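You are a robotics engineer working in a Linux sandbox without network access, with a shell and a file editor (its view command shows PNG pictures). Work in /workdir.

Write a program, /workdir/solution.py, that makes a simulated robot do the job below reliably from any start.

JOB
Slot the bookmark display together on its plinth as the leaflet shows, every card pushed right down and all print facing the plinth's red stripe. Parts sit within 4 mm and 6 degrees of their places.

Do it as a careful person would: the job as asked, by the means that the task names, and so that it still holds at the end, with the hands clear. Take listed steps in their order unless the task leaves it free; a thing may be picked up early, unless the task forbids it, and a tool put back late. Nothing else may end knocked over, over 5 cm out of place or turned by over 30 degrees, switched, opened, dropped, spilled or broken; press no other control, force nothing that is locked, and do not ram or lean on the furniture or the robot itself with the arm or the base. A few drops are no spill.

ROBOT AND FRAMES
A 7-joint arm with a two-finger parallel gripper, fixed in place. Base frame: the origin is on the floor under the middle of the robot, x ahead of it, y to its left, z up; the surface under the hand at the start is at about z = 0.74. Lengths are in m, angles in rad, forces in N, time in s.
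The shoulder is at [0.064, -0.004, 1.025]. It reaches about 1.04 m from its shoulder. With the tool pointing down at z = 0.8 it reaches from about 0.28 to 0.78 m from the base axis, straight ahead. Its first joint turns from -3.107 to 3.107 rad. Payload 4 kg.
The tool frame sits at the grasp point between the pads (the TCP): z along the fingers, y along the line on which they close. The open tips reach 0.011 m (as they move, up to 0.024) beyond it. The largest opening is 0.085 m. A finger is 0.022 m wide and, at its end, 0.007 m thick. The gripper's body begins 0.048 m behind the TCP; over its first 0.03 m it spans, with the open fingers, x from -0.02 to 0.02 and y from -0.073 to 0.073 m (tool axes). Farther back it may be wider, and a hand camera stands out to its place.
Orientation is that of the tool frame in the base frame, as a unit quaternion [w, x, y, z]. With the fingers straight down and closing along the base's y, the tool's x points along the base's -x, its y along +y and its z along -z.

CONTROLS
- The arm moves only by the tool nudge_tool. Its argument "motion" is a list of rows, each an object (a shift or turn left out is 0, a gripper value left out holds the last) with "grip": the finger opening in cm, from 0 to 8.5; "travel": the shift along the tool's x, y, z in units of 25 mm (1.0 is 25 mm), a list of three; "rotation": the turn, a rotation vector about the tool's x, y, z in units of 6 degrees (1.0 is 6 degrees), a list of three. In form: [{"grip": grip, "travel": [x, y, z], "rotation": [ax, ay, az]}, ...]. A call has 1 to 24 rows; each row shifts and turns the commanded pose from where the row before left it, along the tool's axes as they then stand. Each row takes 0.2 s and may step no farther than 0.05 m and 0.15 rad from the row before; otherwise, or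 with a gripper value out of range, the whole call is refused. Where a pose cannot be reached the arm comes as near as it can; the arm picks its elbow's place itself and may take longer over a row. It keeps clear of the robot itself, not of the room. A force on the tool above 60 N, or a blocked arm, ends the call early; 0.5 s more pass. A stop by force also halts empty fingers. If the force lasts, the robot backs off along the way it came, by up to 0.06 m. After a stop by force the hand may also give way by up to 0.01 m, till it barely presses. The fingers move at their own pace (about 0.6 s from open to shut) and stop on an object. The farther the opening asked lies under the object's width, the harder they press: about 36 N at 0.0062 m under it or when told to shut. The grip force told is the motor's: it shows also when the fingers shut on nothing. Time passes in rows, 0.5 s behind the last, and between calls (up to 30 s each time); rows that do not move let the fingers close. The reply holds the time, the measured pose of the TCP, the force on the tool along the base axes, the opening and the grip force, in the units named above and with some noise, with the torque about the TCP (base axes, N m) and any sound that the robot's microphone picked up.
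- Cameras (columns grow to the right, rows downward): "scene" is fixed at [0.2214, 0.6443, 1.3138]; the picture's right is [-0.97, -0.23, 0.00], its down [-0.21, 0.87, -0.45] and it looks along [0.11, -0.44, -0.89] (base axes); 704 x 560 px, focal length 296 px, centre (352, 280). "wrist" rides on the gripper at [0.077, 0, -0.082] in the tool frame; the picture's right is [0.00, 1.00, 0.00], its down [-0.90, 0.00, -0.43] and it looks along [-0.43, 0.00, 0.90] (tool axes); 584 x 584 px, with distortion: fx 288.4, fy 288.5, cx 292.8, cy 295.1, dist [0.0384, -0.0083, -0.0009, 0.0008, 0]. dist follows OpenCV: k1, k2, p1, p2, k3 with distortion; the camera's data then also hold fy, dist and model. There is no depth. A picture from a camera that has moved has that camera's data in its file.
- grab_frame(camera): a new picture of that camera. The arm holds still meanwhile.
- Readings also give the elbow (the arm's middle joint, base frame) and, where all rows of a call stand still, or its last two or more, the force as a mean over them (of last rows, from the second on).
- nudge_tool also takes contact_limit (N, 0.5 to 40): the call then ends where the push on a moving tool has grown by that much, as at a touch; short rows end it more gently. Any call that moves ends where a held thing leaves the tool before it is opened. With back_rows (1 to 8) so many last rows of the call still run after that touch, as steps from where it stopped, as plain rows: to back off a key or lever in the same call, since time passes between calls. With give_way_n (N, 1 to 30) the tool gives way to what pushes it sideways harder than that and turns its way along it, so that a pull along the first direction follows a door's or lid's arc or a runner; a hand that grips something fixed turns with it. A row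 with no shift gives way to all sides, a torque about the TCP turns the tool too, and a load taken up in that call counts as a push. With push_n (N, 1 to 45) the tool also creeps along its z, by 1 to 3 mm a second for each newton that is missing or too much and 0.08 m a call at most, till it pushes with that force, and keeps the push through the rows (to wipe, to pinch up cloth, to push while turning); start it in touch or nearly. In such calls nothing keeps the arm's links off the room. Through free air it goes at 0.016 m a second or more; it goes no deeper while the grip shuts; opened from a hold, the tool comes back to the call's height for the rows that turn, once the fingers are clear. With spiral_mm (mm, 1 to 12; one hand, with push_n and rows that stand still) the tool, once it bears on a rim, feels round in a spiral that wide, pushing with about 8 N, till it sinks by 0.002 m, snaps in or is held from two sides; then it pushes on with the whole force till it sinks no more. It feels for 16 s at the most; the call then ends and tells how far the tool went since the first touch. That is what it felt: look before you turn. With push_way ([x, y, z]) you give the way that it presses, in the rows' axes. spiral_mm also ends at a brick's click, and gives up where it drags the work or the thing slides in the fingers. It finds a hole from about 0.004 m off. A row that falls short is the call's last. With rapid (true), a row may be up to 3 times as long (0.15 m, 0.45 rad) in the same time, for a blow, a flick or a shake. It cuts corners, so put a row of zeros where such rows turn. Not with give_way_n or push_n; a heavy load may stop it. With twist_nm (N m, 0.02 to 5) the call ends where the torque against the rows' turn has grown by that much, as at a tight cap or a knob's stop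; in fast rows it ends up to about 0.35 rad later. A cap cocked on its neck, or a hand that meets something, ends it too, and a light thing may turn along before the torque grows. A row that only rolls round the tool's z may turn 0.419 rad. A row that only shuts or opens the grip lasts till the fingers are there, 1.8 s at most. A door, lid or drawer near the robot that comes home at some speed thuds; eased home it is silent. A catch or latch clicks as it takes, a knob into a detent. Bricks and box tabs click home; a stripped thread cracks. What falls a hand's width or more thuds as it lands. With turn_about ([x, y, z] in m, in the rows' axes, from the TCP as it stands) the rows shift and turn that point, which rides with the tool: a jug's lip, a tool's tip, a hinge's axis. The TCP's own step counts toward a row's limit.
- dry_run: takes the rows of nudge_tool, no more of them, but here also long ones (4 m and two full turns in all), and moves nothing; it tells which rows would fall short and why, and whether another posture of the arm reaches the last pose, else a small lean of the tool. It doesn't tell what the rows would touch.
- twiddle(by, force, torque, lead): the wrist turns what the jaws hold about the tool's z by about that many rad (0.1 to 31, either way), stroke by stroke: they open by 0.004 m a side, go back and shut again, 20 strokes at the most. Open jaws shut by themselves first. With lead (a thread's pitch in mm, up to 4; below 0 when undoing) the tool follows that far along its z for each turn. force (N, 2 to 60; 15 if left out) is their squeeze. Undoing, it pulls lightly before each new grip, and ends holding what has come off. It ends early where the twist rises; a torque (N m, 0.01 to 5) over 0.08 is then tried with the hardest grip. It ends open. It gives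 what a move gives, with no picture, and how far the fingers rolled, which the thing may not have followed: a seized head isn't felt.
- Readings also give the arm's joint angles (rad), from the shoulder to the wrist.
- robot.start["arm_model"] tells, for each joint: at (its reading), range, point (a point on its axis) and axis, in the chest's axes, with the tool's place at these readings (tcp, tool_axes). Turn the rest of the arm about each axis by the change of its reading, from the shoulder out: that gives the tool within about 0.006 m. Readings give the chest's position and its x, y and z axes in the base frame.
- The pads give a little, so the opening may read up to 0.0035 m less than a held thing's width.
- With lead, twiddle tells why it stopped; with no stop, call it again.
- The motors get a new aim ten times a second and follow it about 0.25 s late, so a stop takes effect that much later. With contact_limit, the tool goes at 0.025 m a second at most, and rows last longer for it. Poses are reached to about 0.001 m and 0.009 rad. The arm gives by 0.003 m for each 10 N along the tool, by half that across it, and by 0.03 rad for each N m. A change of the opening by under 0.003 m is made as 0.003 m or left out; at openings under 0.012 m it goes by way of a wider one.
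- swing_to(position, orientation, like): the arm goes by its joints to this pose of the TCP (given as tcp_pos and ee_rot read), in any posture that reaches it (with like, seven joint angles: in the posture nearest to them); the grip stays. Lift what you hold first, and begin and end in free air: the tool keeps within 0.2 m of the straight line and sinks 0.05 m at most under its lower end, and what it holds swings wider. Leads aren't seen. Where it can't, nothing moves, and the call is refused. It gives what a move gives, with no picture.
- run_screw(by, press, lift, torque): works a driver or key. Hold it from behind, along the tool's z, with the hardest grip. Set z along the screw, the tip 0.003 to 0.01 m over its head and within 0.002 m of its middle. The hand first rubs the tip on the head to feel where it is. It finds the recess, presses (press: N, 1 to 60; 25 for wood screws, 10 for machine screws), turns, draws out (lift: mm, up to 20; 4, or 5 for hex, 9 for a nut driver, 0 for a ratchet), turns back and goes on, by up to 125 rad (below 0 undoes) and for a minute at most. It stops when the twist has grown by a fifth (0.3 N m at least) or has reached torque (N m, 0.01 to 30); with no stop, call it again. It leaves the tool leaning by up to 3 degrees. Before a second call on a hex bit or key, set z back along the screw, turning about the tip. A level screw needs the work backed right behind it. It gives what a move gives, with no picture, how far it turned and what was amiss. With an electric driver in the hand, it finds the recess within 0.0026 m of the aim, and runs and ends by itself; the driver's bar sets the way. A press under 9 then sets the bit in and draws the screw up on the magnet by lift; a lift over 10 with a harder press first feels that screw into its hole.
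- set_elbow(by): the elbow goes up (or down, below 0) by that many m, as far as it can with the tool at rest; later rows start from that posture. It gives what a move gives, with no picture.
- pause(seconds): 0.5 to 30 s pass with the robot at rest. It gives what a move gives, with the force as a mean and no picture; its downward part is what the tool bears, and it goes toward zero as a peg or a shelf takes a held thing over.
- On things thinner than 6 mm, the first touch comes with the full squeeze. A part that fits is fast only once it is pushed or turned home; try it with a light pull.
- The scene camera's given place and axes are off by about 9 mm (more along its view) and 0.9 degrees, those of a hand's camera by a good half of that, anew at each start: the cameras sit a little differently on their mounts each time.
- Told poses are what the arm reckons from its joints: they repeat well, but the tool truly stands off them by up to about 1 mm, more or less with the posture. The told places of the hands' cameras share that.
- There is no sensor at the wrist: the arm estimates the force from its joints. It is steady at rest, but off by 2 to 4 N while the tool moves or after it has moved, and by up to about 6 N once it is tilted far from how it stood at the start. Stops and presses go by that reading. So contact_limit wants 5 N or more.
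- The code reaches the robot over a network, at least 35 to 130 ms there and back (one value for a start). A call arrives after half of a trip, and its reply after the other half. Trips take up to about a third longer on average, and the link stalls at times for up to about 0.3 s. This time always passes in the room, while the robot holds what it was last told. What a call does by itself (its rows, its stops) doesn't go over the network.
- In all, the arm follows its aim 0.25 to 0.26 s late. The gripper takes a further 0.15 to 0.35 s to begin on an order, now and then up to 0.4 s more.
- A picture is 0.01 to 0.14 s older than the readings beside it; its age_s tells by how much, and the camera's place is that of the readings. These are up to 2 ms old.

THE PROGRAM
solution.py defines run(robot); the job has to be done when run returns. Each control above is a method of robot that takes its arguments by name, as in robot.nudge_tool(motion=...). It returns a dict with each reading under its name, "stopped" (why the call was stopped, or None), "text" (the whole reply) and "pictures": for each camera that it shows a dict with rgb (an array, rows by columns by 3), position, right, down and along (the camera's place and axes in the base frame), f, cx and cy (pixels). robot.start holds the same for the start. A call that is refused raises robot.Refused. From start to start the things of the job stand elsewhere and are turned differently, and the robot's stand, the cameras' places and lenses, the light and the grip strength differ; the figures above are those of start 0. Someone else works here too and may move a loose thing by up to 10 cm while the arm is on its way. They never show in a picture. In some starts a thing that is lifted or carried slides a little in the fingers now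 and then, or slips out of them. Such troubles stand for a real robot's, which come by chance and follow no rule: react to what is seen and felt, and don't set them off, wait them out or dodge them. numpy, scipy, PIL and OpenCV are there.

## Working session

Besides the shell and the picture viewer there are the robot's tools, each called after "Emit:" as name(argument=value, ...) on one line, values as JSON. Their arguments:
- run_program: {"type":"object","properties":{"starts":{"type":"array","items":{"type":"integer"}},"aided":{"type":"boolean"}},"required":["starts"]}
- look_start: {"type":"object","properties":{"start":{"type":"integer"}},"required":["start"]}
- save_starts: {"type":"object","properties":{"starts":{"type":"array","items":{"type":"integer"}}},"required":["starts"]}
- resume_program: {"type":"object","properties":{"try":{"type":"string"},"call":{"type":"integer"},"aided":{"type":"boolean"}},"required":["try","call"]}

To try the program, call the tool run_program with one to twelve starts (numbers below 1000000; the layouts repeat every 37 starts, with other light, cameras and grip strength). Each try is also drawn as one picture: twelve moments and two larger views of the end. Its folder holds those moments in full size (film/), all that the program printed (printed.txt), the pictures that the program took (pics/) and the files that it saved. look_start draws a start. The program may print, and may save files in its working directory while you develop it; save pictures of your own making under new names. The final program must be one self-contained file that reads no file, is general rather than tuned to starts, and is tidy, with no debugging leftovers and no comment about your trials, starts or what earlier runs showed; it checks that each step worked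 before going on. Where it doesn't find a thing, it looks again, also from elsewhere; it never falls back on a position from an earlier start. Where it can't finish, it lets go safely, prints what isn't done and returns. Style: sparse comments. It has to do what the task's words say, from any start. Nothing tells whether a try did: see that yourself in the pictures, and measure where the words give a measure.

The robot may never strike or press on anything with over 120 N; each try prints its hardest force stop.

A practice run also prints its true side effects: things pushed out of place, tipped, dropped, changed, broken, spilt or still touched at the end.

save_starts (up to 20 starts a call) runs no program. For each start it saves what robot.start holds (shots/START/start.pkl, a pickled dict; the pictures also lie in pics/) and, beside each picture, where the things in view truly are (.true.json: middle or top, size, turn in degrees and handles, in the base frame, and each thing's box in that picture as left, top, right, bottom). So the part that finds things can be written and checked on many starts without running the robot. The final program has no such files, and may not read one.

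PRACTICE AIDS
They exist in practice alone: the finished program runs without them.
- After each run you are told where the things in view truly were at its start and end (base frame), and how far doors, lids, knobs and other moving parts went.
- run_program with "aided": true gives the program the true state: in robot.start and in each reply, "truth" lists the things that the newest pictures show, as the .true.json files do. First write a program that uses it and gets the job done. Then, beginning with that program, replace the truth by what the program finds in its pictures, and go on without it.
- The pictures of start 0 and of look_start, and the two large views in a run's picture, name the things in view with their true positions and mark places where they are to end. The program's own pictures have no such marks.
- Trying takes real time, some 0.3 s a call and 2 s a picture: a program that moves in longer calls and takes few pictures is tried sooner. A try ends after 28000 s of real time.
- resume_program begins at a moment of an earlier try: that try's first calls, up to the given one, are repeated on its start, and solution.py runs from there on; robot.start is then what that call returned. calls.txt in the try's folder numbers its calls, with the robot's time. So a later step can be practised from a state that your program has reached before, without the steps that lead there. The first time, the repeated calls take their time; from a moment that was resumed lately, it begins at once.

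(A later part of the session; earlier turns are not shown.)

View /workdir/v/m.png

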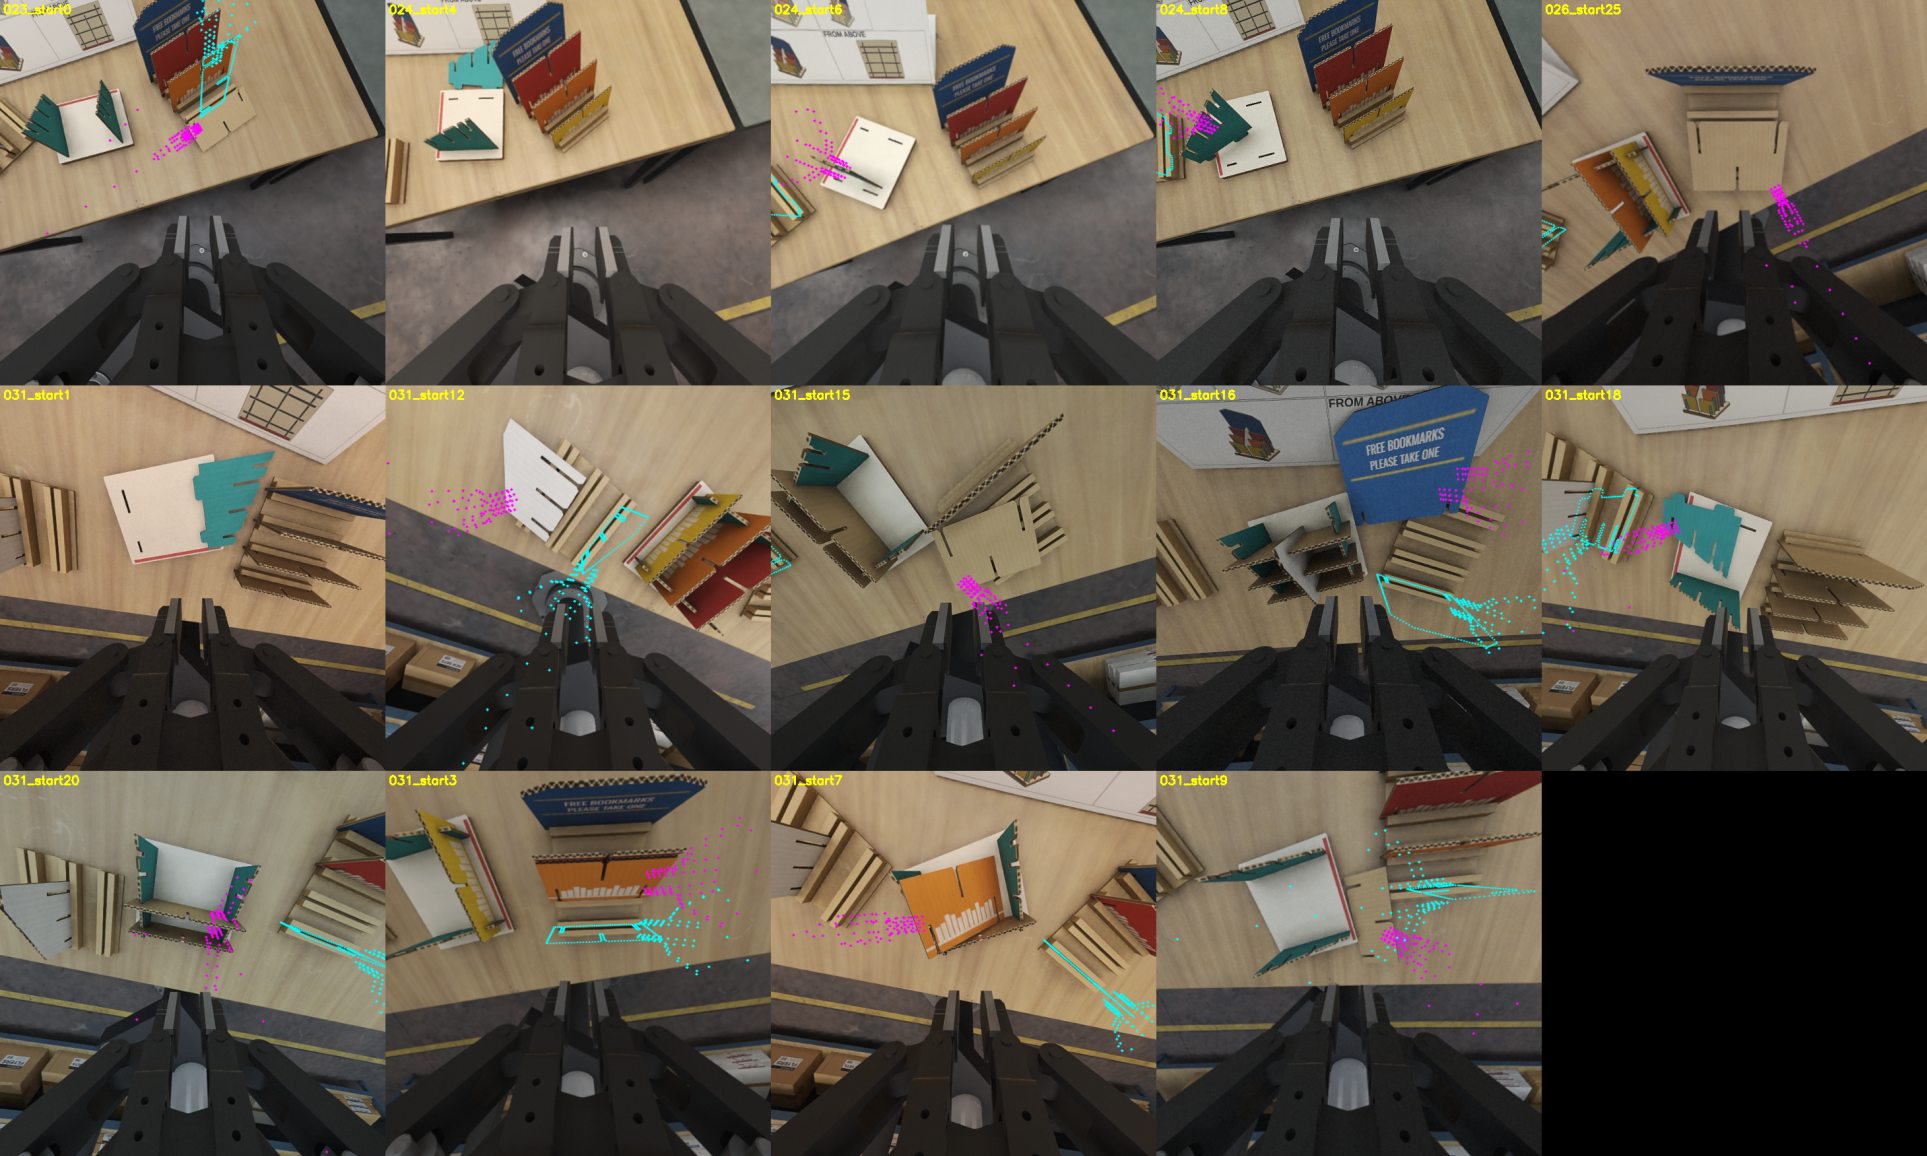

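```bash
cd /workdir && ls . src dev && wc -l src/*.py && cat mk && cat src/a_geom.py src/b_view.py
```

```text
.:
dev
mk
mont.py
pics
runs
shots
solution.py
src
start0
tab.py
truth.pkl
v

dev:
base.py
cal0.py
chk_outline.py
dbg.py
e1.py
e10.py
e11.py
e2.py
e3.py
e4.py
e5.py
e6.py
e7.py
e8.py
e9.py
hunt_lines.py
inject.py
k1.py
log.py
off.py
ov.py
sc.py
sh2.py
src_v1
t20.py
t21.py
t22.py
t24.py
t30.py
t31.py
true30.pkl
vis0.py
xlib.py

src:
a_geom.py
b_view.py
c_arm.py
d_find.py
d_hunt.py
d_plan.py
e_job.py
  222 src/a_geom.py
  212 src/b_view.py
  198 src/c_arm.py
  143 src/d_find.py
  100 src/d_hunt.py
  143 src/d_plan.py
  457 src/e_job.py
 1475 total
#!/bin/bash
cd /workdir; cat src/*.py dev/dbg.py "$@" > solution.py
"""Slots the bookmark display together: two sides, three tiers, the divider and the header."""
from functools import cache
from itertools import product

import cv2
import numpy as np
from scipy.ndimage import gaussian_filter, gaussian_filter1d
from scipy.optimize import least_squares
from scipy.spatial.transform import Rotation

MM = 0.001
DEG = np.pi / 180
TABLE_Z = 0.74
PLINTH_TOP = TABLE_Z + 0.012
GROOVE_FLOOR = TABLE_Z + 0.006


def pose(at=(0, 0, 0), turn=(0, 0, 0)):
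    """A pose as a 4 by 4 matrix, or a stack of them."""
    T = np.zeros(max(np.shape(at)[:-1], np.shape(turn)[:-1]) + (4, 4))
    T[..., :3, :3] = Rotation.from_rotvec(np.array(turn, float)).as_matrix()
    T[..., :3, 3], T[..., 3, 3] = at, 1
    return T


def flat_pose(x, y, z, yaw):
    return pose((x, y, z), (0, 0, yaw))


def inv(T):
    return np.linalg.inv(T)


def apply(T, points):
    """The points under a pose, or under each of a stack of poses."""
    return np.asarray(points) @ T[..., :3, :3].swapaxes(-1, -2) + (T[:3, 3] if T.ndim == 2 else T[:, None, :3, 3])


def turn_of(T):
    return Rotation.from_matrix(T[:3, :3]).as_rotvec()


def yaw_of(T):
    return np.arctan2(T[1, 0], T[0, 0])


def shifted(T, by):
    return pose(by) @ T


def unit(v):
    return v / np.maximum(np.linalg.norm(v, axis=-1, keepdims=True), 1e-12)


def wrap(angle):
    return (angle + np.pi) % (2 * np.pi) - np.pi


class Slab:
    """An outline in the x-z plane (mm, anticlockwise), thick along y."""

    CELL = 0.25 * MM

    def __init__(self, outline, thickness=4.0):
        self.outline = np.array(outline, float) * MM
        self.corners = np.insert(self.outline, 1, 0, axis=1)
        self.hull = np.insert(cv2.convexHull(np.float32(self.outline))[:, 0], 1, 0, axis=1).astype(float)
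        self.middle = (self.hull.min(0) + self.hull.max(0)) / 2
        self.half = thickness * MM / 2
        self.low = self.outline.min(0) - 2 * MM
        self.high = self.outline.max(0) + 2 * MM
        size = np.ceil((self.high - self.low) / self.CELL).astype(int) + 1
        filled = np.zeros(size[::-1], np.uint8)
        cv2.fillPoly(filled, [np.round((self.outline - self.low) / self.CELL).astype(np.int32)], 1)
        self.depth = self.CELL * (cv2.distanceTransform(filled, cv2.DIST_L2, 3)
                                  - cv2.distanceTransform(1 - filled, cv2.DIST_L2, 3))

    def depth_at(self, xz):
        """How far inside the outline the points lie."""
        cell = np.round((np.clip(xz, self.low, self.high) - self.low) / self.CELL).astype(int)
        return self.depth[cell[..., 1], cell[..., 0]]

    def distance(self, points):
        """How far outside the slab the points lie; below zero inside it."""
        xz = points[..., ::2]
        beyond = np.linalg.norm(xz - np.clip(xz, self.low, self.high), axis=-1)
        flat, across = beyond - self.depth_at(xz), np.abs(points[..., 1]) - self.half
        return np.where((flat > 0) & (across > 0), np.hypot(flat, across), np.maximum(flat, across))

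    def face(self, step):
        """A grid of points well inside the outline."""
        grid = np.stack(np.meshgrid(*(np.arange(a + 7 * MM, b, step) for a, b in zip(self.low, self.high))), -1)
        return np.insert(grid[self.depth_at(grid) > 3 * MM], 1, 0, axis=1)

    def rim(self, step, inset=0.0):
        """Points along the outline, with their directions."""
        points, ways = [], []
        for a, b in zip(self.outline, np.roll(self.outline, -1, 0)):
            length = np.linalg.norm(b - a) - 2 * inset
            count = int(round(length / step))
            way = unit(b - a)
            for i in range(count):
                x, z = a + way * (inset + (i + 0.5) * length / count)
                points.append((x, 0, z))
                ways.append((way[0], 0, way[1]))
        return np.array(points), np.array(ways)

    def blocks(self, points, eye):
        """Whether the slab stands between each point and the eye (all in its own frame)."""
        rays = eye - points
        rays[np.abs(rays) < 1e-9] = 1e-9
        skin = 0.3 * MM
        a = (np.array([self.low[0], skin - self.half, self.low[1]]) - points) / rays
        b = (np.array([self.high[0], self.half - skin, self.high[1]]) - points) / rays
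        enter = np.maximum(np.minimum(a, b).max(1), 0)
        leave = np.minimum(np.maximum(a, b).min(1), 1)
        crossing = np.flatnonzero(enter < leave)
        t = enter[crossing, None] + (leave - enter)[crossing, None] * np.linspace(0, 1, 32)
        along = points[crossing, None] + t[..., None] * rays[crossing, None]
        blocked = np.zeros(len(points), bool)
        blocked[crossing] = (self.depth_at(along[..., ::2]) > 2 * skin).any(1)
        return blocked


SLOT, FLARE, FLARE_DEPTH = 2.2, 5.2, 4.0
SIDE_X = 62.0
ROW_Y = (-48.0, -9.0, 29.0, 49.0)
TABS = ((-52.0, -32.0), (16.0, 50.0))
TAB_DEPTH = 11.0


def slot_from_below(x, depth):
    return [(x - FLARE, 0), (x - SLOT, FLARE_DEPTH), (x - SLOT, depth),
            (x + SLOT, depth), (x + SLOT, FLARE_DEPTH), (x + FLARE, 0)]


def slot_from_above(x, lip, floor):
    return [(x + FLARE, lip), (x + SLOT, lip - FLARE_DEPTH), (x + SLOT, floor),
            (x - SLOT, floor), (x - SLOT, lip - FLARE_DEPTH), (x - FLARE, lip)]


def side_outline():
    def top(x):
        return 81.0 + x * 35.0 / 64
    outline = [(-64, 0)]
    for a, b in TABS:
        outline += [(a, 0), (a, 3 - TAB_DEPTH), (a + 3, -TAB_DEPTH), (b - 3, -TAB_DEPTH), (b, 3 - TAB_DEPTH), (b, 0)]
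    outline += [(64, 0), (64, top(64))]
    for x, floor in zip(ROW_Y[::-1], (82, 50, 40, 27)):
        outline += [(x + FLARE, top(x + FLARE))] + slot_from_above(x, top(x - FLARE), floor)
    return outline + [(-64, top(-64))]


def cross_outline(slot_depth, top):
    return [(-78, 0)] + slot_from_below(-SIDE_X, slot_depth) + slot_from_below(SIDE_X, slot_depth) + [(78, 0)] + top


def tier_outline(height, slot_depth, floor):
    return cross_outline(slot_depth, [(78, height)] + slot_from_above(0, height, floor) + [(-78, height)])


def divider_outline():
    slots = [point for x, depth in zip(ROW_Y, (38.5, 55, 71)) for point in slot_from_below(x, depth)]
    return [(-63, 0)] + slots + [(43, 0), (43, 135), (20, 135), (-63, 81)]


def box(x0, x1, z0, z1):
    return [(x0, z0), (x1, z0), (x1, z1), (x0, z1)]


GROOVE = [(-20, -6), (20, -6), (20, 0), (12.3, 0), (12.3, 20), (2.3, 20), (2.3, 0),
          (-2.3, 0), (-2.3, 20), (-12.3, 20), (-12.3, 0), (-20, 0)]
OUTLINES = dict(side=side_outline(), divider=divider_outline(), yellow=tier_outline(69, 26, 38.5),
                orange=tier_outline(93, 39, 55), red=tier_outline(115, 49, 71),
                header=cross_outline(26, [(78, 129), (51, 145), (-51, 145), (-78, 129)]))
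SLABS = {kind: Slab(outline) for kind, outline in OUTLINES.items()}
SLABS.update(groove=Slab(GROOVE, 140), block=Slab(box(-85, 85, -72, 72), 12), leaflet=Slab(box(-210, 210, 0, 297), 6))


def clearance(solids, points):
    """How far the points are from the nearest solid; solids are (kind, pose) pairs."""
    return np.min([SLABS[kind].distance(apply(inv(T), points)) for kind, T in solids if kind in SLABS], 0)


class Edges:
    """Points on a body's edges; each has a direction and the normals of the two faces that meet there.

    An edge of a white area also has the way toward its darker side."""

    def __init__(self, points, ways, first, second, darker=None):
        self.points, self.ways = np.array(points, float), np.array(ways, float)
        self.first, self.second = (np.broadcast_to(normal, self.points.shape) for normal in (first, second))
        self.darker = None if darker is None else np.array(darker, float)


def slab_edges(slab, above=-1.0):
    points, ways = slab.rim(2.5 * MM, 0.6 * MM)
    outward = np.cross(ways, (0, -1, 0))
    parts = [(points + (0, sign * slab.half, 0), ways, outward, np.tile((0, sign, 0), (len(points), 1)))
             for sign in (-1, 1)]
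    corners = slab.corners
    after = np.cross(unit(np.roll(corners, -1, 0) - corners), (0, -1, 0))
    for y in np.linspace(-1, 1, max(3, int(slab.half / (2 * MM)))) * (slab.half - 1.4 * MM):
        parts.append((corners + (0, y, 0), np.tile((0, 1, 0), (len(corners), 1)), np.roll(after, 1, 0), after))
    columns = [np.concatenate(column) for column in zip(*parts)]
    return Edges(*(column[columns[0][:, 2] > above] for column in columns))


def plinth_edges():
    marks = [(-85, 85, -72, 72, 1, 5), (-80, 80, -69.6, -64, -1, 2)]
    marks += [(x - SLOT, x + SLOT, a - 0.2, b + 0.2, -1, 1.5) for x in (-SIDE_X, SIDE_X) for a, b in TABS]
    points, ways, darker = [], [], []
    for x0, x1, y0, y1, sign, inset in marks:
        at, way = Slab(box(x0, x1, y0, y1)).rim(2.5 * MM, inset * MM)
        points.append(at[:, [0, 2, 1]])
        ways.append(way[:, [0, 2, 1]])
        darker.append(sign * np.cross(ways[-1], (0, 0, 1)))
    return Edges(np.concatenate(points), np.concatenate(ways), (0, 0, 1), (0, 0, 1), np.concatenate(darker))


EDGES = {kind: slab_edges(SLABS[kind]) for kind in (*OUTLINES, "leaflet")}
EDGES.update(plinth=plinth_edges(), groove=slab_edges(SLABS["groove"], above=0.019))


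class View:
    """A picture and its camera. `mount` is how the true camera sits against the told one."""

    def __init__(self, picture, tool_in_camera=None, opening=0.0):
        self.rgb = np.asarray(picture["rgb"], np.float32)
        self.focal = np.array([picture["f"], picture.get("fy", picture["f"])])
        self.centre = np.array([picture["cx"], picture["cy"]])
        self.dist = picture.get("dist", (0, 0, 0, 0, 0))
        self.told = pose(picture["position"])
        left, _, right = np.linalg.svd(np.column_stack([picture[key] for key in ("right", "down", "along")]))
        self.told[:3, :3] = left @ right
        self.tool = None if tool_in_camera is None else self.told @ tool_in_camera
        self.opening = opening
        self.mount = np.eye(4)

    @property
    def camera(self):
        return self.told @ self.mount

    def pixels(self, local):
        xy = local[..., :2] / np.maximum(local[..., 2:], 1e-3)
        x, y = np.clip(xy[..., 0], -1.8, 1.8), np.clip(xy[..., 1], -1.8, 1.8)
        k1, k2, p1, p2, k3 = self.dist
        r2 = x * x + y * y
        gain = 1 + r2 * (k1 + r2 * (k2 + r2 * k3))
        bent = np.stack([x * gain + 2 * p1 * x * y + p2 * (r2 + 2 * x * x),
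                         y * gain + p1 * (r2 + 2 * y * y) + 2 * p2 * x * y], -1)
        return bent * self.focal + self.centre

    def project(self, points):
        return self.pixels(apply(inv(self.camera), points))

    def in_frame(self, uv, margin=4):
        size = np.array(self.rgb.shape[1::-1])
        return ((uv > margin) & (uv < size - 1 - margin)).all(-1)

    def behind_hand(self, points):
        """Whether the fingers or their links may hide the points."""
        if self.tool is None:
            return np.zeros(points.shape[:-1], bool)
        eye = apply(inv(self.tool), self.camera[:3, 3])
        rays = apply(inv(self.tool), points) - eye
        hidden = np.zeros(points.shape[:-1], bool)
        gap = self.opening / 2
        for x in (0.013, 0.0, -0.013):
            t = (x - eye[0]) / np.minimum(rays[..., 0], -1e-6)
            y, z = np.abs(eye[1] + t * rays[..., 1]), eye[2] + t * rays[..., 2]
            width = gap + np.interp(z, (-0.045, -0.012, -0.008, 0.023), (0.07, 0.035, 0.018, 0.018))
            hidden |= (t < 1) & (z < 0.024) & (y < width)
        return hidden

    def sees(self, points, solids=()):
        """Which points are in plain view; solids are (kind, pose) pairs."""
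        seen = self.in_frame(self.project(points)) & ~self.behind_hand(points)
        for kind, T in solids:
            if kind in SLABS:
                back = inv(T)
                seen[seen] = ~SLABS[kind].blocks(apply(back, points[seen]), apply(back, self.camera[:3, 3]))
        return seen


def sample(image, uv, how=cv2.INTER_LINEAR):
    grid = np.asarray(uv, np.float32).reshape(len(uv), -1, 2)
    return cv2.remap(image, grid, None, how).reshape(uv.shape[:-1] + image.shape[2:])


class Trace:
    """The edges of one body that a view shows, with the picture's contrast across each.

    `place(values)` gives the body's pose in the camera's frame for the values under fit."""

    STEP = 0.25

    def __init__(self, view, edges, place, values, solids, reach):
        self.view, self.place, self.values = view, place, values
        T = place(values)
        to_eye = unit(inv(T)[:3, 3] - edges.points)
        facing = np.maximum((to_eye * edges.first).sum(1), (to_eye * edges.second).sum(1)) > 0.03
        keep = facing & view.sees(apply(view.camera @ T, edges.points), solids)
        self.points = edges.points[keep]
        self.uv = view.pixels(apply(T, self.points))
        along = unit(view.pixels(apply(T, self.points + 1e-4 * edges.ways[keep])) - self.uv)
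        self.across = along[:, ::-1] * (1, -1)
        self.offsets = np.arange(-reach - 2, reach + 2.01, self.STEP)
        self.contrast = np.zeros((len(self.points), len(self.offsets)))
        if not keep.any():
            return
        if edges.darker is not None:
            darker = view.pixels(apply(T, self.points + 1e-4 * edges.darker[keep])) - self.uv
            self.across *= np.sign((self.across * darker).sum(1))[:, None]
        line = self.uv[:, None] + self.offsets[:, None] * self.across[:, None]
        profile = sum(sample(view.rgb, line + k * along[:, None], cv2.INTER_CUBIC) for k in (-1, 0, 1)) / 3
        slope = gaussian_filter1d(profile, 0.7 / self.STEP, axis=1, order=1) / self.STEP
        level = gaussian_filter1d(profile.mean(2), 1.5 / self.STEP, axis=1) + 25
        if edges.darker is None:
            self.contrast = np.linalg.norm(slope, axis=2) / np.sqrt(3) / level
        else:
            self.contrast = np.maximum(-slope[..., 2], 0) / level / 2

    def shift(self, values):
        """How far across its edge each point moves when the values change."""
        return ((self.view.pixels(apply(self.place(values), self.points)) - self.uv) * self.across).sum(1)

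    def slopes(self):
        return np.column_stack([self.shift(self.values + 1e-6 * step) * 1e6 for step in np.eye(len(self.values))])

    def peaks(self, reach):
        """The offset of the clearest edge near each point, and whether there is one."""
        c = self.contrast
        top = (c[:, 1:-1] >= c[:, :-2]) & (c[:, 1:-1] > c[:, 2:]) & (np.abs(self.offsets[1:-1]) <= reach)
        merit = np.where(top, np.minimum(c[:, 1:-1], 0.12) * (1 - 0.5 * np.abs(self.offsets[1:-1]) / reach), 0)
        row, i = np.arange(len(c)), merit.argmax(1) + 1
        before, at, after = c[row, i - 1], c[row, i], c[row, i + 1]
        fine = 0.5 * (before - after) / np.minimum(before - 2 * at + after, -1e-9)
        return self.offsets[i] + self.STEP * np.clip(fine, -1, 1), top[row, i - 1] & (at > 0.025)


def scan(traces, spans):
    """The change of the values, within the spans, that lays the most edges on the pictures' contrast."""
    contrast = np.concatenate([trace.contrast for trace in traces])
    every = len(contrast) // 600 + 1
    merit = np.float32(contrast / (contrast + 0.06))[::every]
    slopes = np.float32(np.concatenate([trace.slopes() for trace in traces])[::every] * spans)
    random = np.random.default_rng(0)

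    def totals(trials, blur):
        table = gaussian_filter1d(merit, blur / Trace.STEP, axis=1)
        table[:, [0, -1]] = 0.15
        at = np.clip((np.float32(trials) @ slopes.T - traces[0].offsets[0]) / Trace.STEP + 0.5, 0, table.shape[1] - 1)
        return table[np.arange(len(table)), at.astype(int)].sum(-1)

    best = random.uniform(-1, 1, (6000, len(spans)))
    best = best[np.argsort(-totals(best, 2))[:40]]
    for size in (3, 2, 1.5, 1, 0.7, 0.5):
        shape = np.linalg.cholesky(np.linalg.inv(slopes.T @ slopes / max(len(slopes), 1) / size ** 2 + 9 * np.eye(len(spans))))
        steps = random.normal(0, 0.5, (40, len(spans))) @ shape.T
        trials = np.clip(best[:, None] + np.vstack([0 * spans, steps]), -1, 1)
        total = totals(trials, max(0.5 * size, 0.5))
        best = trials[np.arange(len(best)), total.argmax(1)]
    return best[total.max(1).argmax()] * spans


def put(T, parts):
    """Parts, as (kind, pose) pairs, taken from the frame T to the frame that T stands in."""
    return [(kind, T @ local) for kind, local in parts]


class Fit:
    """The pose of a body, made of parts, that lays its edges on those in the views.

    `spans` is how far to scan from the guess and `spread` how far from it the body is likely to be,
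    each along and about the body's axes. `share` of the `count` edge points in view were found."""

    def __init__(self, views, parts, guess, spans, spread, others=()):
        def placer(view, local):
            start = inv(view.camera) @ guess
            return lambda values: start @ pose(values[:3], values[3:]) @ local

        def traces_at(values, reach):
            solids = put(guess @ pose(values[:3], values[3:]), parts) + list(others)
            return [Trace(view, EDGES[kind], placer(view, local), values, solids, reach)
                    for view in views for kind, local in parts if kind in EDGES]

        values = np.zeros(6)
        if np.any(spans):
            scale = max(view.focal[0] / np.linalg.norm(view.camera[:3, 3] - guess[:3, 3]) for view in views)
            values = scan(traces_at(values, scale * (1.5 * max(spans[:3]) + 0.1 * max(spans[3:]))), np.array(spans))
        for reach in (3, 2, 1.5):
            traces = traces_at(values, reach)
            offsets, found = (np.concatenate(column) for column in zip(*(trace.peaks(reach) for trace in traces)))
            slopes = np.concatenate([trace.slopes() for trace in traces])
            change = np.zeros(6)
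            for _ in range(6):
                weighted = slopes.T * found / (1 + ((offsets - slopes @ change) / (0.3 * reach)) ** 2)
                change = np.linalg.solve(weighted @ slopes + np.diag(np.power(spread, -2.0)),
                                         weighted @ offsets - values / np.square(spread))
            values = values + change
        self.values, self.pose = values, guess @ pose(values[:3], values[3:])
        self.count = len(found)
        self.share = np.sum(found & (np.abs(offsets - slopes @ change) < 0.9)) / max(self.count, 1)

    def good(self, share=0.7, count=40):
        return self.share >= share and self.count >= count


def fit_standing(views, parts, guess, span, others=()):
    """The fit of a body that stands on the table."""
    return Fit(views, parts, guess, (span, span, 0, 0, 0, span / 0.12), (0.05, 0.05, 0.5 * MM, 1e-4, 1e-4, 0.5), others)


def calibrate(views, seen_at):
    """The hand camera's seat on its mount and the plinth's pose, from where each view seems to show the plinth.

    Also gives the misfit in pixels, which is large if the plinth was moved in between."""
    points = EDGES["plinth"].points[::6]
    shown = [points[view.sees(apply(T, points))] for view, T in zip(views, seen_at)]
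    pixels = [view.project(apply(T, at)) for view, T, at in zip(views, seen_at, shown)]
    start = flat_pose(*seen_at[-1][:2, 3], PLINTH_TOP, yaw_of(seen_at[-1]))

    def poses(v):
        return pose(v[:3], v[3:6]), start @ flat_pose(v[6], v[7], 0, v[8])

    def misses(v):
        mount, plinth = poses(v)
        return np.concatenate([(view.pixels(apply(inv(view.told @ mount) @ plinth, at)) - uv).ravel()
                               for view, at, uv in zip(views, shown, pixels)])

    spread = np.repeat((4 * MM, 0.4 * DEG, 1.0), 3)
    best = least_squares(lambda v: np.r_[misses(v) / 2, v / spread], np.zeros(9), x_scale=0.01).x
    return *poses(best), np.sqrt(np.mean(misses(best) ** 2))
```

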